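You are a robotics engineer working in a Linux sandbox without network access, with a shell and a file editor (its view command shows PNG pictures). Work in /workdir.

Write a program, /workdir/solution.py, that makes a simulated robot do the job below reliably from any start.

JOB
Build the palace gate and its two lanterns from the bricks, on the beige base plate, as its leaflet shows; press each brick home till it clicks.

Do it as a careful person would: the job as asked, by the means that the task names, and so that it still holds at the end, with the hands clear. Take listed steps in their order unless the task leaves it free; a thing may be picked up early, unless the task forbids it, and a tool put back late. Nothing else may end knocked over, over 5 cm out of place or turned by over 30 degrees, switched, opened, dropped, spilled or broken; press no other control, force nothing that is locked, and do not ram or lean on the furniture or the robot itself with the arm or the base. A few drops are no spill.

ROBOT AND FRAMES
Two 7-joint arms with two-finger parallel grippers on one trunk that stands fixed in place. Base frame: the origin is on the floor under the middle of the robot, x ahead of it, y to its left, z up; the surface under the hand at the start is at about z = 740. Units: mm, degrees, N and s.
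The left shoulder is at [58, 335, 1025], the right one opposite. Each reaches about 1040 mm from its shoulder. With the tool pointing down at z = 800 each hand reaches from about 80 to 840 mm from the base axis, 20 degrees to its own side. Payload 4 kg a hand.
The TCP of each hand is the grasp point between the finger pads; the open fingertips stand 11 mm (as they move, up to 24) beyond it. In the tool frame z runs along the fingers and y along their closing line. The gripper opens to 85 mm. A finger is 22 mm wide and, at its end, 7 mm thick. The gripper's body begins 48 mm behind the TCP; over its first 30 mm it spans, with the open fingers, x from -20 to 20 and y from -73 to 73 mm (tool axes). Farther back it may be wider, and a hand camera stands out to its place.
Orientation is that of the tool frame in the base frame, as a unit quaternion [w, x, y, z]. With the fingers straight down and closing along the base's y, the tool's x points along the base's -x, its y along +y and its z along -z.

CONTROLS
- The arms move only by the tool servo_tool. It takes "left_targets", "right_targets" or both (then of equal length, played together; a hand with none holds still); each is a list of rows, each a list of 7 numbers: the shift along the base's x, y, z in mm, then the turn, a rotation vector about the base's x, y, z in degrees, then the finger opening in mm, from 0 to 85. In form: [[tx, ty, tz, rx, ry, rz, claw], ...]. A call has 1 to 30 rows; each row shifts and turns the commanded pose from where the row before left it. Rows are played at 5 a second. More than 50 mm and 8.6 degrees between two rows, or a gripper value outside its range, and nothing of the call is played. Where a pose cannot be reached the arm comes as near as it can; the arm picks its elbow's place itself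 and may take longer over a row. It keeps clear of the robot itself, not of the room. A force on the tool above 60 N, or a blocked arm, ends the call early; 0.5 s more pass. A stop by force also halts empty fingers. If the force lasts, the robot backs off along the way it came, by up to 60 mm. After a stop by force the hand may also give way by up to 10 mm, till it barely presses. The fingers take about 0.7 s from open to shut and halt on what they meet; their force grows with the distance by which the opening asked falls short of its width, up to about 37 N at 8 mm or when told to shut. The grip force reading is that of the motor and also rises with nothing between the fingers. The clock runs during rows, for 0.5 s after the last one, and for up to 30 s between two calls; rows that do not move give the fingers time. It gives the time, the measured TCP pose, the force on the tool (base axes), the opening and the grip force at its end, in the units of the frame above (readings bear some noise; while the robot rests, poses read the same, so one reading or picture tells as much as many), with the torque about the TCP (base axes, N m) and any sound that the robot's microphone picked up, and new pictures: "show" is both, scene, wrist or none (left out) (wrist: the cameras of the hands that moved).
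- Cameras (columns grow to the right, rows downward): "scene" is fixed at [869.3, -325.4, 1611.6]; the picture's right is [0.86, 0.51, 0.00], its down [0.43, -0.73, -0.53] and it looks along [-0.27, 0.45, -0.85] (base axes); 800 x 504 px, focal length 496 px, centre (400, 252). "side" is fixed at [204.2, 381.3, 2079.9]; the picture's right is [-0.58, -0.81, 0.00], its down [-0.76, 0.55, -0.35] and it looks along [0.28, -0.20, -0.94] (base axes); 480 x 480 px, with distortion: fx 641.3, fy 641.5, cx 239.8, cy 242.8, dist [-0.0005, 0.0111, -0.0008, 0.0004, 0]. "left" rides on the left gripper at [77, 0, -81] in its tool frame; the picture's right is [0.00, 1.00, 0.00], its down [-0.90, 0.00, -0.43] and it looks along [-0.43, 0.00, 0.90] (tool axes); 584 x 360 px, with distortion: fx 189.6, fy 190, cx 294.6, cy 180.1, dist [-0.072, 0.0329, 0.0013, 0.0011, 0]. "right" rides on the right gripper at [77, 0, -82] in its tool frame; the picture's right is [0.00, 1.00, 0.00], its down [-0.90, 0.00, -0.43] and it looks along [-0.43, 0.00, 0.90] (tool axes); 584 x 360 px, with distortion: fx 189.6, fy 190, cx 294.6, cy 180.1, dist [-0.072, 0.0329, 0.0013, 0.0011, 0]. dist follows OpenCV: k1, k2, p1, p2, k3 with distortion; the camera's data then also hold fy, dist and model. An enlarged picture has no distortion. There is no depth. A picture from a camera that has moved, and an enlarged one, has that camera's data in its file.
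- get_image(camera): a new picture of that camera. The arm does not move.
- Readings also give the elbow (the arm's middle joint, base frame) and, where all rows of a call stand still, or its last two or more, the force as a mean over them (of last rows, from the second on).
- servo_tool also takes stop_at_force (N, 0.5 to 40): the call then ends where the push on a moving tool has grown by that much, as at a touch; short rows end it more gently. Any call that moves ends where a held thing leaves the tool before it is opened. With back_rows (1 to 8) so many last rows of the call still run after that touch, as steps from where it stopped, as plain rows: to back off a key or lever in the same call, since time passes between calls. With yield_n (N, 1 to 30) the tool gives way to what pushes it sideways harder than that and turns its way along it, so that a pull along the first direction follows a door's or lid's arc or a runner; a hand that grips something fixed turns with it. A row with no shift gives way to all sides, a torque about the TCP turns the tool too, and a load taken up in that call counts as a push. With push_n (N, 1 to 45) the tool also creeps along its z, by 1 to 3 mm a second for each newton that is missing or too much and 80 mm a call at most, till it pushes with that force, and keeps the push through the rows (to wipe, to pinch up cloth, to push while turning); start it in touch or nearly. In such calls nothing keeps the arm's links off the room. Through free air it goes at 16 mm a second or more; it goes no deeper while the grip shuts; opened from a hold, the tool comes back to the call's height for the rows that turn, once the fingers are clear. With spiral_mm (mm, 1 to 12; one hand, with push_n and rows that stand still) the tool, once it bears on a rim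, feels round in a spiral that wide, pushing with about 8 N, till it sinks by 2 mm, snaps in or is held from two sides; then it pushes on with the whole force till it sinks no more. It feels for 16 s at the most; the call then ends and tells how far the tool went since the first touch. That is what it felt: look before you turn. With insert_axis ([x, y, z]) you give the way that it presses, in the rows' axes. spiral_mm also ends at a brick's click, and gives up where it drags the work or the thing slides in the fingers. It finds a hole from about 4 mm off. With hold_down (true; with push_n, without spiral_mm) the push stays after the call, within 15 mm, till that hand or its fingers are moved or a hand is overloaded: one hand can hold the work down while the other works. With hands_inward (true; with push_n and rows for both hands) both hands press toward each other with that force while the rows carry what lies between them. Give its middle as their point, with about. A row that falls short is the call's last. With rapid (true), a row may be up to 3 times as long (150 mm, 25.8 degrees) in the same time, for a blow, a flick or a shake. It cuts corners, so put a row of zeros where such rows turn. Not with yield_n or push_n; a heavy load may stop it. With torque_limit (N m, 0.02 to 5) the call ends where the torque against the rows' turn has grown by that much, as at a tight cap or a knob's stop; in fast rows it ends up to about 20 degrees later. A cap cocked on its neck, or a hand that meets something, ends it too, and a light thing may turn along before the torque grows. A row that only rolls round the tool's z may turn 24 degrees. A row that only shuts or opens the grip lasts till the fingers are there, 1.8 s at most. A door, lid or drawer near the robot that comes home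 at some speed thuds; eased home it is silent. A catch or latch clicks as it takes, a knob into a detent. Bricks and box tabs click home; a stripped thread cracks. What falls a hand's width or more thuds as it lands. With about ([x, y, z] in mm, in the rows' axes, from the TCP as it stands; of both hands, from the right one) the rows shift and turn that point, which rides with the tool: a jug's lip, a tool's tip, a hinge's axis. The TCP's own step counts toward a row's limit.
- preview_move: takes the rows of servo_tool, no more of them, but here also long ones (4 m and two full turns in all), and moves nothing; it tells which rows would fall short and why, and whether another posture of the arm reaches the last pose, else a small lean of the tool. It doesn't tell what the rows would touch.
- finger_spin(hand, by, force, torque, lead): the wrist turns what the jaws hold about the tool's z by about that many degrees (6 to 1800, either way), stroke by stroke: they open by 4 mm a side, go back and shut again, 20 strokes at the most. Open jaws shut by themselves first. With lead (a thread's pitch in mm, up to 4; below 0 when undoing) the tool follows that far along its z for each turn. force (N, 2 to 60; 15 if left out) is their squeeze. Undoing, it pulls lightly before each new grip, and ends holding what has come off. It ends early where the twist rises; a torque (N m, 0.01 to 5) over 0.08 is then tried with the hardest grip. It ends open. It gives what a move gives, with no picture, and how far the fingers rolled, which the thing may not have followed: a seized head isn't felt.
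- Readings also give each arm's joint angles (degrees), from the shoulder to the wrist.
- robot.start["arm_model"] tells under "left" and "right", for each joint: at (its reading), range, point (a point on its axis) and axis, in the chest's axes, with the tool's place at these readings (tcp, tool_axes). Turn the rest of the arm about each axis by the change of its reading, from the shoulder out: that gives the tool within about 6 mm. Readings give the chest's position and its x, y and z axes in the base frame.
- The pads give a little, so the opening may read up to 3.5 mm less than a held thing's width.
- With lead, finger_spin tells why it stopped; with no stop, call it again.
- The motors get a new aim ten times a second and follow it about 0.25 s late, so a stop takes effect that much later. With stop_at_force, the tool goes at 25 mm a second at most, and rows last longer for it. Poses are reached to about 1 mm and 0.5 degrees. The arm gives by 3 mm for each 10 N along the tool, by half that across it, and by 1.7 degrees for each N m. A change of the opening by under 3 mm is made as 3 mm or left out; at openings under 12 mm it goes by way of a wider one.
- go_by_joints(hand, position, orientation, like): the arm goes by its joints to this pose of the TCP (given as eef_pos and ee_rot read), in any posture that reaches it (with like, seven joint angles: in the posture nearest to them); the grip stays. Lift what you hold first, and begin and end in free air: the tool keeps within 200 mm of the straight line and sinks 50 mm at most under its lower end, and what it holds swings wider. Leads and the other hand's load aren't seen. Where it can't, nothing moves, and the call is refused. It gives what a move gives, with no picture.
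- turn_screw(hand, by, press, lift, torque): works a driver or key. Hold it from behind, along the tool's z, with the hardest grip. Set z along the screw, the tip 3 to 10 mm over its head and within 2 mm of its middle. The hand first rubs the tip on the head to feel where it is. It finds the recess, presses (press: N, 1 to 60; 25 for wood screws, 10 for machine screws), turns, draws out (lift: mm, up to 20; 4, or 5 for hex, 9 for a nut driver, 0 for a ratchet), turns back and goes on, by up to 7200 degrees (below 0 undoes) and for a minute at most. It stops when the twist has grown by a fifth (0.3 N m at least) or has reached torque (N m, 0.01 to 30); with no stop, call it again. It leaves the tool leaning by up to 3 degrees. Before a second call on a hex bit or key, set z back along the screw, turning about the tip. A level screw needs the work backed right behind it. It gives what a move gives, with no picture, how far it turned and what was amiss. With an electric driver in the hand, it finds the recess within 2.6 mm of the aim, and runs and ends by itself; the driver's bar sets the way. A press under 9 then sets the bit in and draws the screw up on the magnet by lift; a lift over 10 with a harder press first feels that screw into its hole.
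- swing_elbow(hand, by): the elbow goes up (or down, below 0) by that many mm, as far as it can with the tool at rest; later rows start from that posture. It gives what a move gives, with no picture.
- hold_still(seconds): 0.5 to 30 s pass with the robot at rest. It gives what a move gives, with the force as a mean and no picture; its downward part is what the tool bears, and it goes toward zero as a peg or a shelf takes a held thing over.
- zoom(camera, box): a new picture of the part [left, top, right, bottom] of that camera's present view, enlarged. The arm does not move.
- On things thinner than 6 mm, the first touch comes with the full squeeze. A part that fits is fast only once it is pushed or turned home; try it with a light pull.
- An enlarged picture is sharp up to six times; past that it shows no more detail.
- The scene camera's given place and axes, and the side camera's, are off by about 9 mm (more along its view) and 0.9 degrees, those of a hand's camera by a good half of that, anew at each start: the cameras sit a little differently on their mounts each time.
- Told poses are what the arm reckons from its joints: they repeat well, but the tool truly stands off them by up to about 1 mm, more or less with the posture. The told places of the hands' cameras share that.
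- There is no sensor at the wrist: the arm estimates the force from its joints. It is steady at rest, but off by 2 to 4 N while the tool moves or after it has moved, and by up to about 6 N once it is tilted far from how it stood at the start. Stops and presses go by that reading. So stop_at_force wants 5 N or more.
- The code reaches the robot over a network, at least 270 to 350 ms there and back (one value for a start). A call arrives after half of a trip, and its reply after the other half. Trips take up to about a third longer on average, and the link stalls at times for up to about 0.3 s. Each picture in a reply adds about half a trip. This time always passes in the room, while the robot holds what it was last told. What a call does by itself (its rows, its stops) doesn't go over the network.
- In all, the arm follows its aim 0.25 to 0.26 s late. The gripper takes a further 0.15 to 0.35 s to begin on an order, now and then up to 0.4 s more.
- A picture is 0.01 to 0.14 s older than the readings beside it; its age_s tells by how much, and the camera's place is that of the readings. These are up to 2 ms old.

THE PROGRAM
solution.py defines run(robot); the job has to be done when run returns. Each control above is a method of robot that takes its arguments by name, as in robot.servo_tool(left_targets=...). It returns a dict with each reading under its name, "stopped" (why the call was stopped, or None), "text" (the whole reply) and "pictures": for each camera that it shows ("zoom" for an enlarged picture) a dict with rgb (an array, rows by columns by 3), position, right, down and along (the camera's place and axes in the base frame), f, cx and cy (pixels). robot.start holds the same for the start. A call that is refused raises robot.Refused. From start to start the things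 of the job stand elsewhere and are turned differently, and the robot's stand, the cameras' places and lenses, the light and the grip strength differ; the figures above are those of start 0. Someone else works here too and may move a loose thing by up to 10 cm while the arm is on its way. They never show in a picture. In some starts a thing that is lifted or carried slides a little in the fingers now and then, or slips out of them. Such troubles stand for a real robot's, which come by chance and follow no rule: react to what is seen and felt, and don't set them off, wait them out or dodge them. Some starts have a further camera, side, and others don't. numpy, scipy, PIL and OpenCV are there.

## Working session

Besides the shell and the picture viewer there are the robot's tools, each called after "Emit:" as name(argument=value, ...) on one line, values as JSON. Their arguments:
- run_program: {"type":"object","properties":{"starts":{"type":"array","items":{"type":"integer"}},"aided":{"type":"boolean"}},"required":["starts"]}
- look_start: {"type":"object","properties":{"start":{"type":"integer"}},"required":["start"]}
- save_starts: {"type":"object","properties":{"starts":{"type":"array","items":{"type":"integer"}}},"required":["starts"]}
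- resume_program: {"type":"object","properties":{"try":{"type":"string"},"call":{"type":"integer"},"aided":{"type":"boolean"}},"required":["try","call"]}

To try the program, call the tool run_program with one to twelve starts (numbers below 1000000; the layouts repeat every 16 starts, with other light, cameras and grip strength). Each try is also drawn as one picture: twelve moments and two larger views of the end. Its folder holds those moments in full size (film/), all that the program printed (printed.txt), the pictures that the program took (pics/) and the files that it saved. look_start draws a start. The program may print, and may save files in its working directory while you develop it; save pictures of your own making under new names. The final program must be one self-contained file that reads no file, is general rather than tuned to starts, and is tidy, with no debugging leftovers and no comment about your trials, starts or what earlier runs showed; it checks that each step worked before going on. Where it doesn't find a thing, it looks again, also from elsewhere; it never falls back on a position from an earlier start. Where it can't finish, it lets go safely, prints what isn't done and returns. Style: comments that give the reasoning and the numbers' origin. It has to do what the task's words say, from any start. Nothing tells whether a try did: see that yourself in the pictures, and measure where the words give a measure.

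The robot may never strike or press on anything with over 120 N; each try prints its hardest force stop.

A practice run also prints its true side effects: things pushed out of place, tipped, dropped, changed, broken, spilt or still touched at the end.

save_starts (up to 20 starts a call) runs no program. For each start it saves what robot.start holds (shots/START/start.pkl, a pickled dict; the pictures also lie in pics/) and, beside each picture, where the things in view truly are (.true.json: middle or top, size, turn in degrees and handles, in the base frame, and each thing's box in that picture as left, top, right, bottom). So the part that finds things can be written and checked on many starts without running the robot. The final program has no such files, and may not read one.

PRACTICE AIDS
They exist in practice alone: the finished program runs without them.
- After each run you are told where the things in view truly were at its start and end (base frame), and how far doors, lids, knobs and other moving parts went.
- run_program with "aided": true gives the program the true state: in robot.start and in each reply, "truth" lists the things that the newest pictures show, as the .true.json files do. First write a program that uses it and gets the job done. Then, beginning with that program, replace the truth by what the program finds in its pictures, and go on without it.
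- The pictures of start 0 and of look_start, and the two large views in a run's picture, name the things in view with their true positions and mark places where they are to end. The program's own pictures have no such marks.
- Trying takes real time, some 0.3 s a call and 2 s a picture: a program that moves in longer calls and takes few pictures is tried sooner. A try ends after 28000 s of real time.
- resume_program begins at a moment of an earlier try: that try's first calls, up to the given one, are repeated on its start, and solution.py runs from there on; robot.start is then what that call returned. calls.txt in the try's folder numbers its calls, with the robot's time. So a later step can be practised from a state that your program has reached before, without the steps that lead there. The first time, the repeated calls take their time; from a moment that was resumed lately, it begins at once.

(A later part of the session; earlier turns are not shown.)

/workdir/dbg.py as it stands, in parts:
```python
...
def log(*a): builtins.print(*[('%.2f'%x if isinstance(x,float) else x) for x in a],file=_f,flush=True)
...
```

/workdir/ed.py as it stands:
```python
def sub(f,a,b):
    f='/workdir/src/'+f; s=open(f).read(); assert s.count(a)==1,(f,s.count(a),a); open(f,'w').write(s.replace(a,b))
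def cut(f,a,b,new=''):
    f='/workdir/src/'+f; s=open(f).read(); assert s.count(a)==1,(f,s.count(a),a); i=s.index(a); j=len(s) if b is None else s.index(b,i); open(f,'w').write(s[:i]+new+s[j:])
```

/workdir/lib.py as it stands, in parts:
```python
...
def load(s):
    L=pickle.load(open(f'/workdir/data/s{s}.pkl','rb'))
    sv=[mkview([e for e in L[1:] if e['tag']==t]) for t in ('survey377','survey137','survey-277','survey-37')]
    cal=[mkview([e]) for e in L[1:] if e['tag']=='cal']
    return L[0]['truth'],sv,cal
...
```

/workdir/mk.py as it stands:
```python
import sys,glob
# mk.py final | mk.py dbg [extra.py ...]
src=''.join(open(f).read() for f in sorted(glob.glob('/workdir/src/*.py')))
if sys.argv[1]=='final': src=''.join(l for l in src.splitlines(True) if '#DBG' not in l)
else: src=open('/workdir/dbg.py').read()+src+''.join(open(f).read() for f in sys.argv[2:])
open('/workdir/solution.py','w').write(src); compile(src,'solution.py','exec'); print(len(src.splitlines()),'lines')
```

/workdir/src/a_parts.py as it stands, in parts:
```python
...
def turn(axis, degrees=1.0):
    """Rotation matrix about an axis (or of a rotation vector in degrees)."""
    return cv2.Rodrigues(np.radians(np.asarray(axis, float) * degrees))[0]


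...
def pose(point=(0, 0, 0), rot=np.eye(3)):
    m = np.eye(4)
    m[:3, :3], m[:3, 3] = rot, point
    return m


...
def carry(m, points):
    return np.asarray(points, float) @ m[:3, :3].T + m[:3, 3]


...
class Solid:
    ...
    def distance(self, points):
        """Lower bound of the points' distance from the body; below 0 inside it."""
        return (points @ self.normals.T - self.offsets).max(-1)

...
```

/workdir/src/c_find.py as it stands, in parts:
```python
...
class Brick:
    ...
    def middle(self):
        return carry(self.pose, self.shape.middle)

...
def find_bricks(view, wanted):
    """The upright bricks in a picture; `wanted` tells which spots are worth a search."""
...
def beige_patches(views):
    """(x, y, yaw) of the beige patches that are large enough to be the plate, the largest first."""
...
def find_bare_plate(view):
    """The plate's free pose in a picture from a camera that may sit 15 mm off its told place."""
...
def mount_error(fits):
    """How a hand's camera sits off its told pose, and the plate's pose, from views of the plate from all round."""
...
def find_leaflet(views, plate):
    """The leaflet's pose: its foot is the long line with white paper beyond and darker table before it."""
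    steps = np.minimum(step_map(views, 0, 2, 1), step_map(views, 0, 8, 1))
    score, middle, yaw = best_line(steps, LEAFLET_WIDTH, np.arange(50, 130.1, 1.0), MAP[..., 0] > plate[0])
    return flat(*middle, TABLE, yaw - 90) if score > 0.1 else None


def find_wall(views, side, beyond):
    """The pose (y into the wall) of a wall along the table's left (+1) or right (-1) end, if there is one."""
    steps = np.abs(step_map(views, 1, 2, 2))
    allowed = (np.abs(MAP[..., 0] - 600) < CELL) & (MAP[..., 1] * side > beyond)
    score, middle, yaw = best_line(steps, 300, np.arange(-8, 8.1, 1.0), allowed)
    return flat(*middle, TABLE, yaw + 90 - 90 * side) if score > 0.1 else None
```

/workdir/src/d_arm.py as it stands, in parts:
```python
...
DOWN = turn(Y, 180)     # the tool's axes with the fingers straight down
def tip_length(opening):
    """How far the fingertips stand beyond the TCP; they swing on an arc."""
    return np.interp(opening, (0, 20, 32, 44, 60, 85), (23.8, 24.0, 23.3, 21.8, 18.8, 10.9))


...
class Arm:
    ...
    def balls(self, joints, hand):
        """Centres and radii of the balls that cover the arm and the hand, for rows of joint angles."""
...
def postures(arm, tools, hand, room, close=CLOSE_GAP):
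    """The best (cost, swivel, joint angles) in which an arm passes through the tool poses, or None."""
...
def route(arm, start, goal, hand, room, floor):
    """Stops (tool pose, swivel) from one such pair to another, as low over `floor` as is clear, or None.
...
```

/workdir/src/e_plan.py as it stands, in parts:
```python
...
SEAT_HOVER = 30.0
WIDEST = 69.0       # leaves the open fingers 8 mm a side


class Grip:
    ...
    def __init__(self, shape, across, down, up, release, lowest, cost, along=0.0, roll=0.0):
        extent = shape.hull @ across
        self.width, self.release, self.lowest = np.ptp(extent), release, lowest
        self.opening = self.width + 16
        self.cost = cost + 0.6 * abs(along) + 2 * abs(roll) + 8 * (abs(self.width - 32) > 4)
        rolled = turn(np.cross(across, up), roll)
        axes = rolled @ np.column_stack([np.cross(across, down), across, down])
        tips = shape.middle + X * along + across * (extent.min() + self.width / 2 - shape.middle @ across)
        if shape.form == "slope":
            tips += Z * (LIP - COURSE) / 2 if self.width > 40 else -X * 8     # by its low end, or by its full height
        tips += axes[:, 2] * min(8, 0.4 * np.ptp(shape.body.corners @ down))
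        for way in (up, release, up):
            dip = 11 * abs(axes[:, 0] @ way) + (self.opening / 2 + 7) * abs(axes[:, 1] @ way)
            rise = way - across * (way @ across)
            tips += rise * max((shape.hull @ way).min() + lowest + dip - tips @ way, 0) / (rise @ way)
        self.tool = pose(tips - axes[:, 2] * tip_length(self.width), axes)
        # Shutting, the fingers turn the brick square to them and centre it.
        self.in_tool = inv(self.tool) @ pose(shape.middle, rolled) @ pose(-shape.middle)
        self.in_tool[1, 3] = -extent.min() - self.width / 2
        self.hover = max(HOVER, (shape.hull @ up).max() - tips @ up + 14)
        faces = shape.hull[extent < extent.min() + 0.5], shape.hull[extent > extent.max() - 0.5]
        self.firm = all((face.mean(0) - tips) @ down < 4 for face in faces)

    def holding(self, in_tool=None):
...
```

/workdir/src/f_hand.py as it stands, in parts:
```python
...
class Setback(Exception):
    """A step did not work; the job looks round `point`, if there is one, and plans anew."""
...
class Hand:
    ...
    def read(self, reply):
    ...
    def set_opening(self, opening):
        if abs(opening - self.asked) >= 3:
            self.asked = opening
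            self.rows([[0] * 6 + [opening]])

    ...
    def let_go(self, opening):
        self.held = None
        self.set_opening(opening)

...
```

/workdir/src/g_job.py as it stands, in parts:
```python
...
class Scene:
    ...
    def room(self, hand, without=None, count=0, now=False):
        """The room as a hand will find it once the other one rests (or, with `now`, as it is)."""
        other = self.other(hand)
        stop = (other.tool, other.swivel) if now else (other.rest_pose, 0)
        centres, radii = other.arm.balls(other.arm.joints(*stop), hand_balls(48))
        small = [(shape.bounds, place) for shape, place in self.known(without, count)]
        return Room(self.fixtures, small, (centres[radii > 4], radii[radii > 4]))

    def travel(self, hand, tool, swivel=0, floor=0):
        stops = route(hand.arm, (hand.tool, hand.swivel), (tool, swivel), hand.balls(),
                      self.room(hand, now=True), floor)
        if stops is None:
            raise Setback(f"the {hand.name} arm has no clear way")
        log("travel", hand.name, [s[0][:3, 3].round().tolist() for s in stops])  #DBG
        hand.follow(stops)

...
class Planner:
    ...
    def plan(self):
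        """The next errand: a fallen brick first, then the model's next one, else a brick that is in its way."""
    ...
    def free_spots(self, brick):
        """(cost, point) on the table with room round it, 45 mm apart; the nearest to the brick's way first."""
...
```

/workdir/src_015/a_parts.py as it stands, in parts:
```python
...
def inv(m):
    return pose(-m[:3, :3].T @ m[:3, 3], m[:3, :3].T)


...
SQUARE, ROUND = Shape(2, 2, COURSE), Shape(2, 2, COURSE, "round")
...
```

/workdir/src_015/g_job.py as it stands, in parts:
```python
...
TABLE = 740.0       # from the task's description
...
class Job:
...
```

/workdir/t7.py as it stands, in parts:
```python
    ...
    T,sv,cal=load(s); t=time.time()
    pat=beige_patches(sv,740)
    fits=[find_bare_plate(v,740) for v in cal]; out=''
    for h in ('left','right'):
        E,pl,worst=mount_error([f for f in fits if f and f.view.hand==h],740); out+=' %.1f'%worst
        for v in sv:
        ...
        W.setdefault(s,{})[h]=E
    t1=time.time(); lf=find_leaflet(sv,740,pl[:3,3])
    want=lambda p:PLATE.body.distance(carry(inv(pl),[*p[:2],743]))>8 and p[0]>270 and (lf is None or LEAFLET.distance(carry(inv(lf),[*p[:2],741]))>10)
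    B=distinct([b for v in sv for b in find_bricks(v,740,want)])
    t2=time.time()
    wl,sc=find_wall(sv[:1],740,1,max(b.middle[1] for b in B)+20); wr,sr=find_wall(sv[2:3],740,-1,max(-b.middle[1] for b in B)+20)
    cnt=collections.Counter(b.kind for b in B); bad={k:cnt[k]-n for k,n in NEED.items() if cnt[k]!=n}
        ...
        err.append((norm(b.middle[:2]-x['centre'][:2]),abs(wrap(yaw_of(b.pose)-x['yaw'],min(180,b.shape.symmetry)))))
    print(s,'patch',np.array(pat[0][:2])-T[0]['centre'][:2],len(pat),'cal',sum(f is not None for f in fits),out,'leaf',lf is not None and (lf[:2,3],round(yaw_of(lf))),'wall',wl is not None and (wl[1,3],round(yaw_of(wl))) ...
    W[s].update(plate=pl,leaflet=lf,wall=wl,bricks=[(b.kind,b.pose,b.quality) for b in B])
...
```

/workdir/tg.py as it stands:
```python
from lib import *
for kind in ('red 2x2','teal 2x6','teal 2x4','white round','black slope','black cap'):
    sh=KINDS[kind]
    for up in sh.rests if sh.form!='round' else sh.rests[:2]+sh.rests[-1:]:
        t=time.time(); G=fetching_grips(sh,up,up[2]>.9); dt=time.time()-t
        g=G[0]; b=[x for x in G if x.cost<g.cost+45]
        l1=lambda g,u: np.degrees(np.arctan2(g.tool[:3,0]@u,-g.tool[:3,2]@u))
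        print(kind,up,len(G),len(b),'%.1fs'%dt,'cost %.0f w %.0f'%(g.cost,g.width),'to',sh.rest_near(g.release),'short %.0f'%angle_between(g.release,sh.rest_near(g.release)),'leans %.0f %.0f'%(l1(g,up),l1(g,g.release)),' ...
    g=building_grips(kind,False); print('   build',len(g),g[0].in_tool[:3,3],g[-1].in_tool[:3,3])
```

```bash
cd /workdir && python3 - <<'E'
s=open('t7.py').read()
s=s.replace('beige_patches(sv,740)','beige_patches(sv)').replace('find_bare_plate(v,740)','find_bare_plate(v)').replace("E,pl,worst=mount_error([f for f in fits if f and f.view.hand==h],740); out+=' %.1f'%worst","E,pl=mount_error([f for f in fits if f and f.view.hand==h])").replace('find_leaflet(sv,740,','find_leaflet(sv,').replace('find_bricks(v,740,want)','find_bricks(v,want)')
s=s.replace("wl,sc=find_wall(sv[:1],740,1,max(b.middle[1] for b in B)+20); wr,sr=find_wall(sv[2:3],740,-1,max(-b.middle[1] for b in B)+20)","wl=OLD[s]['wall']").replace("'%.2f %.2f'%(sc,sr),","").replace("W={}","W={}; OLD=pickle.load(open('data/world.pkl','rb'))")
open('t7.py','w').write(s)
E
(python3 t7.py > o1.txt 2>&1) & python3 fake.py 0.25 0 1 2 3 4 5 > o2.txt 2>&1; wait; cut -c1-200 o1.txt; cat o2.txt
```

```text
0 patch [ 1.3 -2.6] 2 cal 6  leaf (array([881., 183.]), 13) wall (543.0, -1) {} q 0.51 err [4.1 1.3] t 2 12
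1 patch [-1.6  3.7] 2 cal 6  leaf (array([884., 123.]), 14) wall (495.0, -1) {} q 0.68 err [4.4 0.9] t 3 13
2 patch [3.7 1.3] 2 cal 6  leaf (array([857.,  54.]), 3) wall (498.0, -1) {} q 0.68 err [3.1 1. ] t 2 12
3 patch [-2.4  1. ] 1 cal 6  leaf (array([761., 141.]), -8) wall (495.0, -1) {} q 0.56 err [1.8 0.5] t 3 8
4 patch [-1.9  6.3] 2 cal 6  leaf (array([884.,  87.]), -16) wall (498.0, -1) {} q 0.68 err [2.5 0.7] t 3 18
5 patch [2.8 0.8] 2 cal 6  leaf (array([869., 225.]), 2) wall (546.0, -1) {} q 0.60 err [3.  0.6] t 2 23
6 patch [4.8 2.6] 2 cal 6  leaf (array([881.,  60.]), -4) wall (495.0, -1) {} q 0.71 err [3.3 1. ] t 2 17
7 patch [-1.7 -2.9] 2 cal 6  leaf (array([887., 159.]), -10) wall (495.0, -1) {} q 0.64 err [4.7 0.9] t 2 11
8 patch [-4.2 -1.9] 2 cal 6  leaf (array([806., 237.]), -2) wall False {} q 0.53 err [3.  0.7] t 2 10
9 patch [4. 0.] 2 cal 6  leaf (array([875., 165.]), -8) wall (498.0, -2) {} q 0.48 err [2.8 0.6] t 2 11
10 patch [ 3.8 -6.3] 2 cal 6  leaf (array([761., 108.]), 5) wall (495.0, 0) {} q 0.58 err [4.6 1.8] t 2 9
11 patch [ 2.  -1.5] 2 cal 6  leaf (array([788., 189.]), -7) wall (543.0, 0) {} q 0.75 err [3.  1.1] t 2 8
12 patch [3.1 4.7] 2 cal 6  leaf (array([827., -15.]), 10) wall (495.0, 0) {} q 0.64 err [3.  1.2] t 2 9
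13 patch [-1.  -6.9] 2 cal 6  leaf (array([845.,  72.]), -16) wall (546.0, -1) {} q 0.69 err [3.1 0.6] t 2 9
14 patch [2. 2.] 3 cal 6  leaf (array([752., -57.]), 17) wall (543.0, -1) {} q 0.66 err [3.3 1. ] t 2 7
15 patch [ 0.2 -2.3] 2 cal 6  leaf (array([890., 135.]), -7) wall (495.0, -1) {} q 0.49 err [2.4 0.9] t 2 11
0 cpu 43/8 sim 779 R L <red2x2 [0.0, 1.0, 0.0] P [17.0, -45.0]> [l32] L <red2x2 [-0.0, -0.0, -1.0] [614.0, -200.0]> [l38] [r32] R <teal2x6 [-0.0, -1.0, 0.0] [560.0, 204.0]> [r40z] [l32] L R R <blackslope [-0.4, 0.0, -0.9] [607.0, 382.0]> [l] [l45] [r40] R R L <teal2x4 [0.0, 0.0, 1.0] [570.0, 169.0]> [lw] L [l16w] R <blackslope [0.0, 0.0, 1.0] [569.0, 213.0]> [lw] L R L L L L5 L R
1 cpu 21/2 sim 709 L L15 <red2x2 [-1.0, 0.0, 0.0] [693.0, -169.0]> [r9] R5 R10 L10 L10 L5 L15 L5 <red2x2 [-1.0, 0.0, 0.0] [575.0, 257.0]> [l32] L10 L10 L5 [r8w] L15 R10 R <whiteround [1.0, 0.0, 0.0] [843.0, 56.0]> [l32] R5 <orange2x2 [-1.0, 0.0, 0.0] [684.0, 103.0]> [l9] L [l16] R10 R R10
2 cpu 19/2 sim 608 R L L <red2x2 [-0.0, -0.0, -1.0] [672.0, -105.0]> [l38] [r33] R L R R R R L <teal2x4 [0.0, 0.0, 1.0] P [-46.0, -34.0]> L L <blackslope [0.0, 0.0, 1.0] [613.0, -148.0]> R R10 L L10 L <orange2x2 [1.0, 0.0, 0.0] [611.0, 185.0]> [l32] L R <blackcap [-0.0, -1.0, 0.0] [811.0, 203.0]> [l32] L
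3 cpu 29/4 sim 637 <grey2x3 [1.0, 0.0, 0.0] P [42.0, 9.0]> [l24] L <grey2x3 [-0.0, -0.0, -1.0] [738.0, 260.0]> [l38w] [l32w] L L L L L L <blackslope [-0.0, -1.0, -0.0] P [-18.0, -45.0]> [l9w] L <red2x2 [0.0, 1.0, 0.0] [642.0, -127.0]> [r32] R L <teal2x4 [0.0, 1.0, 0.0] [484.0, 229.0]> [l32w] L L L10 <yellowround [0.0, 0.0, 1.0] [565.0, -36.0]> L L L5 L L15 L R
4 cpu 16/2 sim 581 L5 R L <red2x2 [1.0, 0.0, 0.0] [552.0, -83.0]> [lz] [l32] L L5 L L5 L L R5 L <blackslope [0.0, 0.0, 1.0] [503.0, 188.0]> L5 L R10 L R L L L10 <blackcap [-0.0, -1.0, 0.0] [517.0, -86.0]> [r32] R
5 cpu 29/6 sim 703 L L L L <teal2x6 [-0.0, -1.0, 0.0] [631.0, 456.0]> [l24z] [l32] L R5 <blackslope [0.0, 1.0, 0.0] [721.0, 174.0]> [l16w] L L L L5 L L <blackslope [-0.4, 0.0, -0.9] [760.0, 74.0]> [r72w] [r33w] L <yellowround [-0.0, -0.0, -1.0] [503.0, 2.0]> [l38] [l33] L L L L L <blackcap [-0.0, -1.0, 0.0] [549.0, -89.0]> [l32] L L10
```

```bash
cd /workdir && python3 - <<'E'
from ed import *
sub('e_plan.py','''        faces = shape.hull[extent < extent.min() + 0.5], shape.hull[extent > extent.max() - 0.5]
        self.firm = all((face.mean(0) - tips) @ down < 4 for face in faces)
''','''        # A hold is firm where each pad bears on 30 square mm or more.
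        pads = (PAD + (0, side * (self.width / 2 - 0.4), tip_length(self.width)) for side in (-1, 1))
        solid = shape.bounds if abs(across[2]) > 0.9 else shape.body
        self.firm = all(4 * np.sum(solid.distance(carry(inv(self.in_tool), pad)) < 0) > 30 for pad in pads)
''')
sub('e_plan.py','''WIDEST = 69.0       # leaves the open fingers 8 mm a side
''','''WIDEST = 69.0       # leaves the open fingers 8 mm a side
PAD = np.mgrid[-10:11:2, 0:1, -29:0:2].reshape(3, -1).T     # points 2 mm apart on a finger's pad, from its tip
''')
E
python3 tg.py | cut -c1-150 | grep -E "slope|cap|round"
cat > exp_loop.py <<'E'

COUNT, PROB = 4, 0.8
_seat = Job.seat
_rng = []
def seat_with_drops(self, plan):
    scene, hand = self.scene, plan.hand
    if not _rng: _rng.append(np.random.default_rng(int(abs(self.origin[0] * 100))))
    rng = _rng[0]
    if self.planner.failures == 0 and rng.random() < PROB:
        spots = self.planner.free_spots(plan.brick)[:12]
        on_plate = rng.random() < 0.4
        for _ in range(60):
            p = carry(scene.plate, rng.uniform(-1, 1, 3) * (75, 60, 0)) if on_plate else spots[rng.integers(len(spots))][1]
            height = MODEL[scene.built][1][2, 3] + rng.uniform(25, 50) if on_plate else rng.uniform(40, 110)
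            lean = rng.uniform(-25, 25) if on_plate else rng.uniform(-60, 60)
            tool = pose((*p[:2], TABLE + height + 35), turn(Z, rng.uniform(0, 360)) @ turn(X, rng.uniform(-1, 1) * (10 if on_plate else 40)) @ turn(Y, lean) @ DOWN)
            found = postures(hand.arm, [tool], hand.balls(), scene.room(hand), 10)
            if found and route(hand.arm, (hand.tool, hand.swivel), (tool, found[1]), hand.balls(), scene.room(hand, now=True), 0):
                scene.travel(hand, tool, found[1])
                point = carry(hand.tool @ hand.in_tool, plan.brick.shape.middle)
                hand.let_go(55); hand.set_opening(0)
                raise Setback(f"DROP {plan.brick.kind} {on_plate}", point)
    _seat(self, plan)
Job.seat = seat_with_drops
MODEL = MODEL[:COUNT]
E
python3 mk.py dbg exp_loop.py
```

```text
white round [0. 0. 1.] 1000 600 0.2s cost 0 w 32 to [0. 0. 1.] short 0 leans 0 0 range -32 32 mid [ 0.    0.   16.22] hover 38
white round [1. 0. 0.] 376 166 0.2s cost 0 w 32 to [0. 0. 1.] short 25 leans -32 32 range -65 65 mid [-0.    0.   15.32] hover 38
white round [-0. -0. -1.] 2700 1620 0.7s cost 60 w 32 to [1. 0. 0.] short 15 leans -38 38 range -70 70 mid [ 1.11  0.   16.76] hover 38
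black slope [0. 0. 1.] 108 68 0.0s cost 0 w 32 to [0. 0. 1.] short 0 leans 0 0 range -32 32 mid [-8.    0.   15.64] hover 38
black slope [1. 0. 0.] 170 80 0.0s cost 0 w 32 to [0. 0. 1.] short 25 leans -32 32 range -64 64 mid [-4.3   0.    8.57] hover 53
black slope [0. 1. 0.] 156 66 0.0s cost 8 w 48 to [0. 0. 1.] short 25 leans -32 32 range -64 64 mid [ 2.42  0.   14.34] hover 38
black slope [-0. -1. -0.] 156 66 0.0s cost 8 w 48 to [0. 0. 1.] short 25 leans 32 -32 range -64 64 mid [-2.42  0.   14.34] hover 38
black slope [-0.43  0.   -0.9 ] 133 43 0.1s cost 60 w 32 to [1. 0. 0.] short 10 leans -53 53 range -85 85 mid [11.17  0.   14.93] hover 38
black cap [0. 0. 1.] 36 36 0.0s cost 0 w 32 to [0. 0. 1.] short 0 leans 0 0 range -32 32 mid [ 0.    0.   21.32] hover 38
black cap [1. 0. 0.] 246 66 0.1s cost 0 w 32 to [0. 0. 1.] short 25 leans -32 32 range -64 64 mid [-2.98  0.   20.  ] hover 38
black cap [0. 1. 0.] 246 66 0.1s cost 0 w 32 to [0. 0. 1.] short 25 leans -32 32 range -64 64 mid [-2.98  0.   20.  ] hover 38
black cap [-1.  0.  0.] 246 66 0.1s cost 0 w 32 to [0. 0. 1.] short 25 leans 32 -32 range -64 64 mid [ 2.98  0.   20.  ] hover 38
black cap [-0. -1.  0.] 246 66 0.1s cost 0 w 32 to [0. 0. 1.] short 25 leans 32 -32 range -64 64 mid [ 2.98  0.   20.  ] hover 38
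black cap [-0. -0. -1.] 268 156 0.1s cost 60 w 32 to [1. 0. 0.] short 3 leans -43 43 range -75 75 mid [ 5.86  0.   21.53] hover 38
2204 lines
```

Emit:
run_program(starts=[8,9,12,14])

```text
start 8: the program ran to its end; ended at 422 s after 214 calls; force stops 0; side effects: none; picture: runs/017_start8/film.png
truly, at the start (base frame, mm): beige base plate middle [590.0, 141.0, 745.0], turned -173.0 degrees; grey two-by-three brick middle [382.0, 90.0, 752.0], turned -9.0 degrees; grey two-by-three brick middle [562.0, 518.0, 752.0], turned -109.0 degrees; red two-by-two brick middle [527.0, 30.0, 752.0], turned -115.0 degrees; red two-by-two brick middle [577.0, -82.0, 752.0], turned -60.0 degrees; teal two-by-six brick middle [639.0, 475.0, 752.0], turned 95.0 degrees; black two-by-three sloped brick middle [561.0, -258.0, 752.0], turned -71.0 degrees; yellow two-by-two brick middle [587.0, -155.0, 752.0], turned -92.0 degrees; black two-by-three sloped brick middle [460.0, 259.0, 752.0], turned -134.0 degrees; red two-by-two brick middle [568.0, 282.0, 752.0], turned 76.0 degrees; red two-by-two brick middle [474.0, -52.0, 752.0], turned -65.0 degrees; teal two-by-four brick middle [531.0, 429.0, 752.0], turned -91.0 degrees; black two-by-three sloped brick middle [740.0, 359.0, 752.0], turned 49.0 degrees; black two-by-three sloped brick middle [716.0, 435.0, 752.0], turned -64.0 degrees; yellow round brick middle [725.0, 193.0, 752.0], turned 100.0 degrees; white round brick middle [488.0, 337.0, 752.0], turned -101.0 degrees
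truly, at the end (base frame, mm): beige base plate middle [608.0, 143.0, 745.0], turned -174.0 degrees; grey two-by-three brick middle [651.0, 116.0, 758.0], turned 6.0 degrees; grey two-by-three brick middle [572.0, 107.0, 758.0], turned 6.0 degrees; red two-by-two brick middle [594.0, 32.0, 752.0], turned 45.0 degrees; red two-by-two brick middle [643.0, 115.0, 777.0], turned -84.0 degrees; teal two-by-six brick middle [639.0, 475.0, 752.0], turned 95.0 degrees; black two-by-three sloped brick middle [561.0, -258.0, 752.0], turned -71.0 degrees; yellow two-by-two brick middle [587.0, -155.0, 752.0], turned -92.0 degrees; black two-by-three sloped brick middle [460.0, 259.0, 752.0], turned -134.0 degrees; red two-by-two brick middle [459.0, 172.0, 756.0], turned -11.0 degrees; red two-by-two brick middle [580.0, 108.0, 777.0], turned 6.0 degrees; teal two-by-four brick middle [531.0, 429.0, 752.0], turned -91.0 degrees; black two-by-three sloped brick middle [740.0, 359.0, 752.0], turned 49.0 degrees; black two-by-three sloped brick middle [716.0, 435.0, 752.0], turned -64.0 degrees; yellow round brick middle [725.0, 193.0, 752.0], turned 100.0 degrees; white round brick middle [488.0, 337.0, 752.0], turned -101.0 degrees
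4 of 4 bricks are home.

start 9: the program ran to its end; ended at 368 s after 192 calls; force stops 0; side effects: none; picture: runs/017_start9/film.png
truly, at the start (base frame, mm): beige base plate middle [595.0, 90.0, 745.0], turned 0.0 degrees; grey two-by-three brick middle [597.0, -107.0, 752.0], turned -158.0 degrees; grey two-by-three brick middle [799.0, 258.0, 752.0], turned 111.0 degrees; red two-by-two brick middle [450.0, -119.0, 752.0], turned -86.0 degrees; red two-by-two brick middle [688.0, -152.0, 752.0], turned -94.0 degrees; teal two-by-six brick middle [694.0, 378.0, 752.0], turned 98.0 degrees; black two-by-three sloped brick middle [629.0, -30.0, 752.0], turned -176.0 degrees; yellow two-by-two brick middle [609.0, -284.0, 752.0], turned -87.0 degrees; black two-by-three sloped brick middle [443.0, 63.0, 752.0], turned -160.0 degrees; red two-by-two brick middle [453.0, 255.0, 752.0], turned 80.0 degrees; red two-by-two brick middle [616.0, -225.0, 752.0], turned -81.0 degrees; teal two-by-four brick middle [602.0, 358.0, 752.0], turned -92.0 degrees; black two-by-three sloped brick middle [509.0, -33.0, 752.0], turned 55.0 degrees; black two-by-three sloped brick middle [859.0, 416.0, 752.0], turned 88.0 degrees; yellow round brick middle [754.0, 72.0, 752.0], turned -141.0 degrees; white round brick middle [563.0, 455.0, 752.0], turned -46.0 degrees
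truly, at the end (base frame, mm): beige base plate middle [594.0, 89.0, 745.0], turned -1.0 degrees; grey two-by-three brick middle [633.0, 57.0, 758.0], turned 179.0 degrees; grey two-by-three brick middle [553.0, 58.0, 758.0], turned 179.0 degrees; red two-by-two brick middle [561.0, 58.0, 777.0], turned 179.0 degrees; red two-by-two brick middle [625.0, 57.0, 777.0], turned -1.0 degrees; teal two-by-six brick middle [694.0, 378.0, 752.0], turned 98.0 degrees; black two-by-three sloped brick middle [629.0, -30.0, 752.0], turned -176.0 degrees; yellow two-by-two brick middle [609.0, -284.0, 752.0], turned -87.0 degrees; black two-by-three sloped brick middle [443.0, 63.0, 752.0], turned -160.0 degrees; red two-by-two brick middle [593.0, 62.0, 766.0], turned -1.0 degrees; red two-by-two brick middle [616.0, -225.0, 752.0], turned -81.0 degrees; teal two-by-four brick middle [602.0, 358.0, 752.0], turned -92.0 degrees; black two-by-three sloped brick middle [509.0, -33.0, 752.0], turned 55.0 degrees; black two-by-three sloped brick middle [859.0, 416.0, 752.0], turned 88.0 degrees; yellow round brick middle [754.0, 72.0, 752.0], turned -141.0 degrees; white round brick middle [563.0, 455.0, 752.0], turned -46.0 degrees
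4 of 4 bricks are home.

start 12: the program ran to its end; ended at 483 s after 231 calls; force stops 0; side effects: none; picture: runs/017_start12/film.png
truly, at the start (base frame, mm): beige base plate middle [674.0, 26.0, 745.0], turned -95.0 degrees; grey two-by-three brick middle [549.0, 118.0, 752.0], turned -115.0 degrees; grey two-by-three brick middle [806.0, 390.0, 752.0], turned -94.0 degrees; red two-by-two brick middle [473.0, -188.0, 752.0], turned -76.0 degrees; red two-by-two brick middle [483.0, -122.0, 752.0], turned -111.0 degrees; teal two-by-six brick middle [639.0, 400.0, 752.0], turned 102.0 degrees; black two-by-three sloped brick middle [670.0, -241.0, 752.0], turned -98.0 degrees; yellow two-by-two brick middle [562.0, -146.0, 752.0], turned -102.0 degrees; black two-by-three sloped brick middle [521.0, 46.0, 752.0], turned -10.0 degrees; red two-by-two brick middle [467.0, 289.0, 752.0], turned 61.0 degrees; red two-by-two brick middle [566.0, -309.0, 752.0], turned -120.0 degrees; teal two-by-four brick middle [566.0, 309.0, 752.0], turned -88.0 degrees; black two-by-three sloped brick middle [469.0, -57.0, 752.0], turned 164.0 degrees; black two-by-three sloped brick middle [420.0, 102.0, 752.0], turned 95.0 degrees; yellow round brick middle [504.0, -281.0, 752.0], turned -55.0 degrees; white round brick middle [588.0, 223.0, 752.0], turned -98.0 degrees
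truly, at the end (base frame, mm): beige base plate middle [675.0, 8.0, 745.0], turned -96.0 degrees; grey two-by-three brick middle [639.0, -28.0, 758.0], turned -96.0 degrees; grey two-by-three brick middle [647.0, 51.0, 758.0], turned -96.0 degrees; red two-by-two brick middle [646.0, 43.0, 777.0], turned -6.0 degrees; red two-by-two brick middle [675.0, 245.0, 752.0], turned 63.0 degrees; teal two-by-six brick middle [639.0, 400.0, 752.0], turned 102.0 degrees; black two-by-three sloped brick middle [670.0, -241.0, 752.0], turned -98.0 degrees; yellow two-by-two brick middle [562.0, -146.0, 752.0], turned -102.0 degrees; black two-by-three sloped brick middle [521.0, 46.0, 752.0], turned -10.0 degrees; red two-by-two brick middle [640.0, -20.0, 777.0], turned 84.0 degrees; red two-by-two brick middle [566.0, -309.0, 752.0], turned -120.0 degrees; teal two-by-four brick middle [566.0, 309.0, 752.0], turned -88.0 degrees; black two-by-three sloped brick middle [469.0, -57.0, 752.0], turned 164.0 degrees; black two-by-three sloped brick middle [420.0, 102.0, 752.0], turned 95.0 degrees; yellow round brick middle [504.0, -281.0, 752.0], turned -55.0 degrees; white round brick middle [588.0, 223.0, 752.0], turned -98.0 degrees
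4 of 4 bricks are home.

start 14: the program ran to its end; ended at 351 s after 181 calls; force stops 0; side effects: none; picture: runs/017_start14/film.png
truly, at the start (base frame, mm): beige base plate middle [525.0, 148.0, 745.0], turned 0.0 degrees; grey two-by-three brick middle [617.0, -182.0, 752.0], turned 0.0 degrees; grey two-by-three brick middle [619.0, 470.0, 752.0], turned -66.0 degrees; red two-by-two brick middle [505.0, -22.0, 752.0], turned -102.0 degrees; red two-by-two brick middle [529.0, -87.0, 752.0], turned -106.0 degrees; teal two-by-six brick middle [697.0, 420.0, 752.0], turned 77.0 degrees; black two-by-three sloped brick middle [435.0, 19.0, 752.0], turned 68.0 degrees; yellow two-by-two brick middle [395.0, -76.0, 752.0], turned -120.0 degrees; black two-by-three sloped brick middle [338.0, 32.0, 752.0], turned 148.0 degrees; red two-by-two brick middle [444.0, 385.0, 752.0], turned 53.0 degrees; red two-by-two brick middle [497.0, -208.0, 752.0], turned -87.0 degrees; teal two-by-four brick middle [464.0, 304.0, 752.0], turned -71.0 degrees; black two-by-three sloped brick middle [513.0, 463.0, 752.0], turned 159.0 degrees; black two-by-three sloped brick middle [350.0, 244.0, 752.0], turned 137.0 degrees; yellow round brick middle [549.0, -335.0, 752.0], turned 94.0 degrees; white round brick middle [420.0, 483.0, 752.0], turned 126.0 degrees
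truly, at the end (base frame, mm): beige base plate middle [522.0, 148.0, 745.0], turned 1.0 degrees; grey two-by-three brick middle [563.0, 117.0, 758.0], turned -179.0 degrees; grey two-by-three brick middle [483.0, 116.0, 758.0], turned -179.0 degrees; red two-by-two brick middle [497.0, -61.0, 752.0], turned -102.0 degrees; red two-by-two brick middle [555.0, 117.0, 777.0], turned 1.0 degrees; teal two-by-six brick middle [697.0, 420.0, 752.0], turned 77.0 degrees; black two-by-three sloped brick middle [435.0, 19.0, 752.0], turned 68.0 degrees; yellow two-by-two brick middle [395.0, -76.0, 752.0], turned -120.0 degrees; black two-by-three sloped brick middle [338.0, 32.0, 752.0], turned 148.0 degrees; red two-by-two brick middle [491.0, 116.0, 777.0], turned 1.0 degrees; red two-by-two brick middle [497.0, -208.0, 752.0], turned -87.0 degrees; teal two-by-four brick middle [464.0, 304.0, 752.0], turned -71.0 degrees; black two-by-three sloped brick middle [513.0, 463.0, 752.0], turned 159.0 degrees; black two-by-three sloped brick middle [350.0, 244.0, 752.0], turned 137.0 degrees; yellow round brick middle [549.0, -335.0, 752.0], turned 94.0 degrees; white round brick middle [420.0, 483.0, 752.0], turned 126.0 degrees
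4 of 4 bricks are home.
```

```bash
cd /workdir && cat > ev.sh <<'E'
#!/bin/bash
# ev.sh RUN_start : events without the readings
grep -E "^(SETBACK|PLAN|ROUND|FALLEN|NEAR|INSPECT|ONTOP|END|GAVE|REFUSED|AFTER|sight)" runs/$1/log.txt | cut -c1-${2:-230}
E
chmod +x ev.sh; for s in 8 9; do echo "== $s"; ./ev.sh 017_start$s; done
```

```text
== 8
PLAN 0 grey 2x3 [382.29  89.98 749.6 ] left final up [0. 0. 1.] release [0. 0. 1.] down [ 0.  0. -1.] w 32 cost 8
sight grey 2x3 ('0.74', array([-0.05, -0.34,  0.  ]), array([ 0.  ,  0.  , -0.07]))
INSPECT 0 grey 2x3 0.68 gap -0.02 [-0.04  0.   -0.  ] True
PLAN 1 grey 2x3 [562.8  517.93 749.6 ] left final up [0. 0. 1.] release [0. 0. 1.] down [ 0.03  0.08 -1.  ] w 32 cost 13
sight grey 2x3 ('0.74', array([-0.08, -0.08,  0.  ]), array([0.  , 0.  , 0.07]))
SETBACK 1 DROP grey 2x3 True
ROUND plate 0.79 1.00 [608.55 143.62] found [] missing ['grey 2x3']
FALLEN grey 2x3 (array([594.52, 125.02, 760.8 ]), array([ 0.01, -0.  ,  1.  ]), 0.8341305603331937, 103.11980935097021)
NEAR grey 2x3 [(array([594.5 , 125.02, 760.15]), array([ 0., -0.,  1.]), 0.7565565905982448, 86.59655379742617, False), (array([594.5 , 125.02, 760.15]), array([-0.,  0.,  1.]), 0.7564828339447225, 86.5808436302259, True)]
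PLAN 1 grey 2x3 [594.5  125.02 760.15] left [452. 132.] up [-0.  0.  1.] release [0. 0. 1.] down [ 0.  0. -1.] w 48 cost 27
sight grey 2x3 ('0.71', array([-0.14,  0.01,  0.09]), array([ 0.08,  0.5 , -0.01]))
PLAN 1 grey 2x3 [451.9  131.63 749.6 ] left final up [0. 0. 1.] release [0. 0. 1.] down [ 0. -0. -1.] w 32 cost 7
sight grey 2x3 ('0.59', array([0.43, 0.08, 0.  ]), array([ 0.  , -0.  ,  0.54]))
INSPECT 1 grey 2x3 0.75 gap 0.01 [-0.09  0.29  0.  ] True
PLAN 2 red 2x2 [569.16 282.76 749.6 ] left final up [0. 0. 1.] release [0. 0. 1.] down [ 0.  0. -1.] w 32 cost 6
sight red 2x2 ('0.80', array([ 0.23, -0.18,  0.  ]), array([ 0.  ,  0.  , -0.03]))
SETBACK 2 DROP red 2x2 False
ROUND plate 0.82 0.55 [608.13 143.4 ] found [] missing []
PLAN 2 red 2x2 [576.07 -83.55 749.6 ] left final up [0. 0. 1.] release [0. 0. 1.] down [ 0.  0. -1.] w 32 cost 6
sight red 2x2 ('0.72', array([1.86, 1.6 , 0.  ]), array([0.  , 0.  , 0.11]))
INSPECT 2 red 2x2 0.66 gap -0.03 [ 0.15 -0.1  -0.  ] True
PLAN 3 red 2x2 [527.85  30.11 749.6 ] left final up [0. 0. 1.] release [0. 0. 1.] down [ 0.  0. -1.] w 32 cost 5
sight red 2x2 ('0.78', array([ 0.44, -0.24,  0.  ]), array([0.  , 0.  , 0.16]))
SETBACK 3 DROP red 2x2 True
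ROUND plate 0.81 1.00 [609.31 143.44] found [] missing []
PLAN 3 red 2x2 [473.28 -53.55 749.6 ] left final up [0. 0. 1.] release [0. 0. 1.] down [ 0.  0. -1.] w 32 cost 6
sight red 2x2 ('0.81', array([1.99, 1.51, 0.  ]), array([ 0.  ,  0.  , -0.05]))
INSPECT 3 red 2x2 0.67 gap 0.16 [ 0.21 -0.02  0.  ] True
END 4 clicks [(4, 0), (0, 0)] plate moved [18.16  2.23  0.  ]
== 9
PLAN 0 grey 2x3 [ 598.25 -109.32  749.6 ] left final up [0. 0. 1.] release [0. 0. 1.] down [ 0.  0. -1.] w 32 cost 8
sight grey 2x3 ('0.75', array([-1.34,  2.39,  0.  ]), array([0.  , 0.  , 0.13]))
INSPECT 0 grey 2x3 0.75 gap -0.10 [-0.05 -0.17 -0.  ] True
PLAN 1 grey 2x3 [798.07 258.45 749.6 ] left final up [0. 0. 1.] release [0. 0. 1.] down [ 0.06 -0.16 -0.98] w 32 cost 24
sight grey 2x3 ('0.76', array([0.78, 0.28, 0.  ]), array([ 0.  ,  0.  , -0.03]))
SETBACK 1 the grey 2x3 needs another grip
PLAN 1 grey 2x3 [798.85 258.73 749.6 ] left final up [0. 0. 1.] release [0. 0. 1.] down [ 0.09 -0.24 -0.97] w 32 cost 26
sight grey 2x3 ('0.78', array([-0.06, -0.15,  0.  ]), array([ 0.  ,  0.  , -0.01]))
INSPECT 1 grey 2x3 0.73 gap 0.03 [-0.01  0.12  0.  ] True
PLAN 2 red 2x2 [452.6  256.12 749.6 ] left final up [0. 0. 1.] release [0. 0. 1.] down [ 0.  0. -1.] w 32 cost 7
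sight red 2x2 ('0.89', array([ 0.36, -0.09,  0.  ]), array([0.  , 0.  , 0.14]))
SETBACK 2 DROP red 2x2 True
ROUND plate 0.84 1.00 [594.05  89.8 ] found [] missing []
PLAN 2 red 2x2 [ 451.73 -120.6   749.6 ] left final up [0. 0. 1.] release [0. 0. 1.] down [ 0.  0. -1.] w 32 cost 8
sight red 2x2 ('0.07', array([-12.02,   7.65,   0.  ]), array([-0.  ,  0.  ,  0.25]))
SETBACK 2 the red 2x2 is not where it was
ROUND plate 0.72 0.84 [595.74  87.19] found [('red 2x2', array([431.98, -69.99, 749.6 ]), 0.876196912996657)] missing []
PLAN 2 red 2x2 [ 688.96 -153.83  749.6 ] right final up [0. 0. 1.] release [0. 0. 1.] down [ 0.  0. -1.] w 32 cost 8
sight red 2x2 ('0.73', array([0.12, 0.51, 0.  ]), array([ 0.  ,  0.  , -0.05]))
INSPECT 2 red 2x2 0.64 gap -0.37 [-0.21 -0.03 -0.  ] True
PLAN 3 red 2x2 [431.98 -69.99 749.6 ] right final up [0. 0. 1.] release [0. 0. 1.] down [ 0.  0. -1.] w 32 cost 6
sight red 2x2 ('0.81', array([-0.1 , -0.07,  0.  ]), array([ 0.  ,  0.  , -0.01]))
SETBACK 3 DROP red 2x2 False
ROUND plate 0.70 1.00 [594.46  87.98] found [('red 2x2', array([563.74, -77.98, 749.6 ]), 0.7394214695522854)] missing []
PLAN 3 red 2x2 [563.74 -77.98 749.6 ] right final up [0. 0. 1.] release [0. 0. 1.] down [ 0.  0. -1.] w 32 cost 5
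sight red 2x2 ('0.81', array([ 0.16, -0.44,  0.  ]), array([ 0.  ,  0.  , -0.01]))
INSPECT 3 red 2x2 0.62 gap -0.15 [-0.07 -0.49  0.  ] True
END 4 clicks [(2, 0), (2, 0)] plate moved [ 0.19 -2.18  0.  ]
```

```bash
cd /workdir && for s in 8 12; do echo "== $s"; grep -E "^(SETBACK|PLAN|LANDED|seat|INSPECT|PUSHED|AFTER|ONTOP|FALLEN|NEAR|survey)" runs/017_start$s/log.txt | cut -c1-170 | head -48; done
```

```text
== 8
survey [590.88 141.55] 6.51 [(array([806., 237.]), -2.0), (array([599., 594.]), -1.0)] 20 []
PLAN 0 grey 2x3 [382.29  89.98 749.6 ] left final up [0. 0. 1.] release [0. 0. 1.] down [ 0.  0. -1.] w 32 cost 8
seat 0.75 0.53 [-0.15 -0.13  0.28] [-0.05  0.05 -0.  ]
seat 0.73 0.36 [18.19  1.92  0.29] [-0.02  0.06 -0.18]
LANDED 0 2.40 moved [ 1.34  0.38 -3.16] miss [-16.17   0.03  -3.4 ] [ 0.03 -0.47  0.1 ]
seat 0.71 0.41 [-0.48  0.53  0.14] [-0.03  0.05 -0.22]
LANDED 0 2.80 moved [-0.08 -0.16 -3.24] miss [ 0.11 -0.04 -3.29] [-0.07 -0.11  0.02]
PUSHED 0 grey 2x3 clicks 1 grip 38.90
seat 0.76 0.64 [ 0.2  -0.13  0.17] [-0.05  0.04  0.02]
INSPECT 0 grey 2x3 0.68 gap -0.02 [-0.04  0.   -0.  ] True
PLAN 1 grey 2x3 [562.8  517.93 749.6 ] left final up [0. 0. 1.] release [0. 0. 1.] down [ 0.03  0.08 -1.  ] w 32 cost 13
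SETBACK 1 DROP grey 2x3 True
FALLEN grey 2x3 (array([594.52, 125.02, 760.8 ]), array([ 0.01, -0.  ,  1.  ]), 0.8341305603331937, 103.11980935097021)
NEAR grey 2x3 [(array([594.5 , 125.02, 760.15]), array([ 0., -0.,  1.]), 0.7565565905982448, 86.59655379742617, False), (array([594.5 , 125.02, 760.15]), array([-0.,  0.,
PLAN 1 grey 2x3 [594.5  125.02 760.15] left [452. 132.] up [-0.  0.  1.] release [0. 0. 1.] down [ 0.  0. -1.] w 48 cost 27
PLAN 1 grey 2x3 [451.9  131.63 749.6 ] left final up [0. 0. 1.] release [0. 0. 1.] down [ 0. -0. -1.] w 32 cost 7
seat 0.81 0.79 [0.24 0.08 0.09] [-0.02  0.03  0.01]
seat 0.77 0.63 [-0.39 -0.17 -0.07] [-0.03  0.03 -0.23]
LANDED 1 2.40 moved [-0.97 -0.04 -2.89] miss [ 0.    0.09 -3.51] [ 0.13 -0.18  0.17]
PUSHED 1 grey 2x3 clicks 1 grip 38.80
seat 0.82 0.78 [-0.08 -0.12 -0.17] [-0.02  0.04  0.03]
INSPECT 1 grey 2x3 0.75 gap 0.01 [-0.09  0.29  0.  ] True
PLAN 2 red 2x2 [569.16 282.76 749.6 ] left final up [0. 0. 1.] release [0. 0. 1.] down [ 0.  0. -1.] w 32 cost 6
SETBACK 2 DROP red 2x2 False
PLAN 2 red 2x2 [576.07 -83.55 749.6 ] left final up [0. 0. 1.] release [0. 0. 1.] down [ 0.  0. -1.] w 32 cost 6
seat 0.74 0.60 [0.05 0.06 0.08] [-0.03  0.03 -0.04]
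seat 0.72 0.57 [ 0.91  0.29 -0.13] [-0.01  0.05 -0.17]
LANDED 2 2.40 moved [ 0.43 -0.06 -3.01] miss [-0.24  0.17 -3.09] [ 0.4  -0.14  0.21]
PUSHED 2 red 2x2 clicks 1 grip 38.20
seat 0.75 0.70 [ 0.29 -0.18  0.05] [-0.03  0.05 -0.04]
INSPECT 2 red 2x2 0.66 gap -0.03 [ 0.15 -0.1  -0.  ] True
PLAN 3 red 2x2 [527.85  30.11 749.6 ] left final up [0. 0. 1.] release [0. 0. 1.] down [ 0.  0. -1.] w 32 cost 5
SETBACK 3 DROP red 2x2 True
PLAN 3 red 2x2 [473.28 -53.55 749.6 ] left final up [0. 0. 1.] release [0. 0. 1.] down [ 0.  0. -1.] w 32 cost 6
seat 0.79 0.84 [0.14 0.09 0.09] [-0.03  0.06 -0.01]
seat 0.77 0.73 [-0.58  0.31 -0.02] [-0.03  0.06  0.03]
LANDED 3 2.40 moved [-0.78 -0.13 -2.91] miss [-0.19  0.15 -3.27] [ 0.09 -0.32  0.06]
PUSHED 3 red 2x2 clicks 1 grip 38.90
seat 0.78 0.85 [ 0.18 -0.05 -0.22] [-0.01  0.08  0.01]
INSPECT 3 red 2x2 0.67 gap 0.16 [ 0.21 -0.02  0.  ] True
== 12
survey [673.3  25.5] 84.58 [(array([827., -15.]), 10.0), (array([599., 495.]), -1.0)] 20 []
PLAN 0 grey 2x3 [547.8  118.01 749.6 ] left final up [0. 0. 1.] release [0. 0. 1.] down [ 0.  0. -1.] w 32 cost 6
seat 0.83 0.46 [-0.25  0.12  0.15] [-0.02  0.01 -0.01]
seat 0.78 0.30 [ -0.61 -17.97   0.3 ] [-0.01  0.04  0.17]
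LANDED 0 2.40 moved [ 2.23 -0.83 -4.03] miss [-16.1    0.15  -3.11] [-0.07 -0.28  0.01]
seat 0.76 0.36 [1.02 0.02 0.13] [-0.02 -0.   -0.04]
LANDED 0 2.80 moved [-0.53 -0.87 -2.8 ] miss [-0.11  0.11 -3.2 ] [-0.08 -0.32  0.04]
PUSHED 0 grey 2x3 clicks 1 grip 38.50
seat 0.82 0.61 [0.12 0.24 0.34] [-0.02  0.04  0.01]
INSPECT 0 grey 2x3 0.72 gap 0.07 [ 0.32 -0.26 -0.  ] True
PLAN 1 grey 2x3 [805.36 389.9  749.6 ] left [725. 384.] up [0. 0. 1.] release [0. 0. 1.] down [ 0.14 -0.01 -0.99] w 48 cost 32
PLAN 1 grey 2x3 [725.69 383.19 749.6 ] left final up [-0. -0.  1.] release [0. 0. 1.] down [ 0. -0. -1.] w 32 cost 9
SETBACK 1 DROP grey 2x3 False
FALLEN grey 2x3 (array([477.29, 115.97, 755.15]), array([-0.,  1.,  0.]), 0.6406110062280248, 68.29358646358583)
NEAR grey 2x3 [(array([476.77, 116.11, 755.87]), array([ 0.,  1., -0.]), 0.5843686527682875, 51.32673495625497, False), (array([476.77, 116.11, 755.87]), array([-0.,  1.,
PLAN 1 grey 2x3 [476.77 116.11 755.87] left [515.  141.6] up [-0.  1.  0.] release [-0.  1.  0.] down [-0. -0. -1.] w 23 cost 53
PLAN 1 grey 2x3 [515.18 131.54 755.87] left [539.51 134.03] up [0. 1. 0.] release [0.   0.42 0.91] down [ 0.    0.54 -0.84] w 48 cost 25
PLAN 1 grey 2x3 [535.69 132.61 749.6 ] left final up [0. 0. 1.] release [0. 0. 1.] down [ 0.  0. -1.] w 32 cost 6
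seat 0.84 0.77 [-0.51 -0.44  0.19] [-0.03 -0.02 -0.05]
seat 0.78 0.63 [ 0.11 -0.27 -0.04] [-0.07 -0.03 -0.71]
LANDED 1 2.40 moved [-0.74 -0.76 -3.57] miss [-0.18  0.12 -3.43] [-0.34 -0.12  0.22]
PUSHED 1 grey 2x3 clicks 1 grip 38.80
seat 0.83 0.77 [-0.07 -0.17  0.23] [-0.05 -0.04  0.01]
INSPECT 1 grey 2x3 0.80 gap 0.14 [ 0.25 -0.23 -0.  ] True
PLAN 2 red 2x2 [ 486.34 -120.89  749.6 ] left final up [0. 0. 1.] release [0. 0. 1.] down [ 0.  0. -1.] w 32 cost 5
SETBACK 2 the red 2x2 slipped out
PLAN 2 red 2x2 [465.89 288.6  749.6 ] left final up [0. 0. 1.] release [0. 0. 1.] down [ 0.  0. -1.] w 32 cost 8
seat 0.83 0.82 [-0.48  0.35  0.11] [ 0.09 -0.06  0.  ]
seat 0.80 0.70 [1.07 0.28 0.39] [ 0.08 -0.04  0.05]
LANDED 2 2.40 moved [-0.34  0.95 -3.27] miss [-0.83 -0.09 -2.68] [ 1.07 -0.38 -0.19]
PUSHED 2 red 2x2 clicks 1 grip 39.10
seat 0.82 0.83 [-0.12 -0.14  0.31] [ 0.08 -0.06 -0.  ]
INSPECT 2 red 2x2 0.61 gap 0.05 [ 0.65 -0.6  -0.  ] True
PLAN 3 red 2x2 [ 475.63 -187.27  749.6 ] left final up [0. 0. 1.] release [0. 0. 1.] down [-0.08 -0.02 -1.  ] w 32 cost 10
seat 0.73 0.59 [ 0.19 -0.27  0.31] [ 0.05 -0.08  0.03]
seat 0.70 0.57 [-0.27  0.99  0.33] [ 0.04 -0.05  0.35]
LANDED 3 2.40 moved [ 0.2  -0.24 -2.77] miss [-0.82 -0.12 -2.85] [ 1.05 -0.34 -0.17]
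PUSHED 3 red 2x2 clicks 1 grip 38.50
seat 0.73 0.72 [ 0.02 -0.26  0.09] [ 0.07 -0.04  0.01]
INSPECT 3 red 2x2 0.64 gap 0.21 [ 0.65 -0.17  0.  ] True
```

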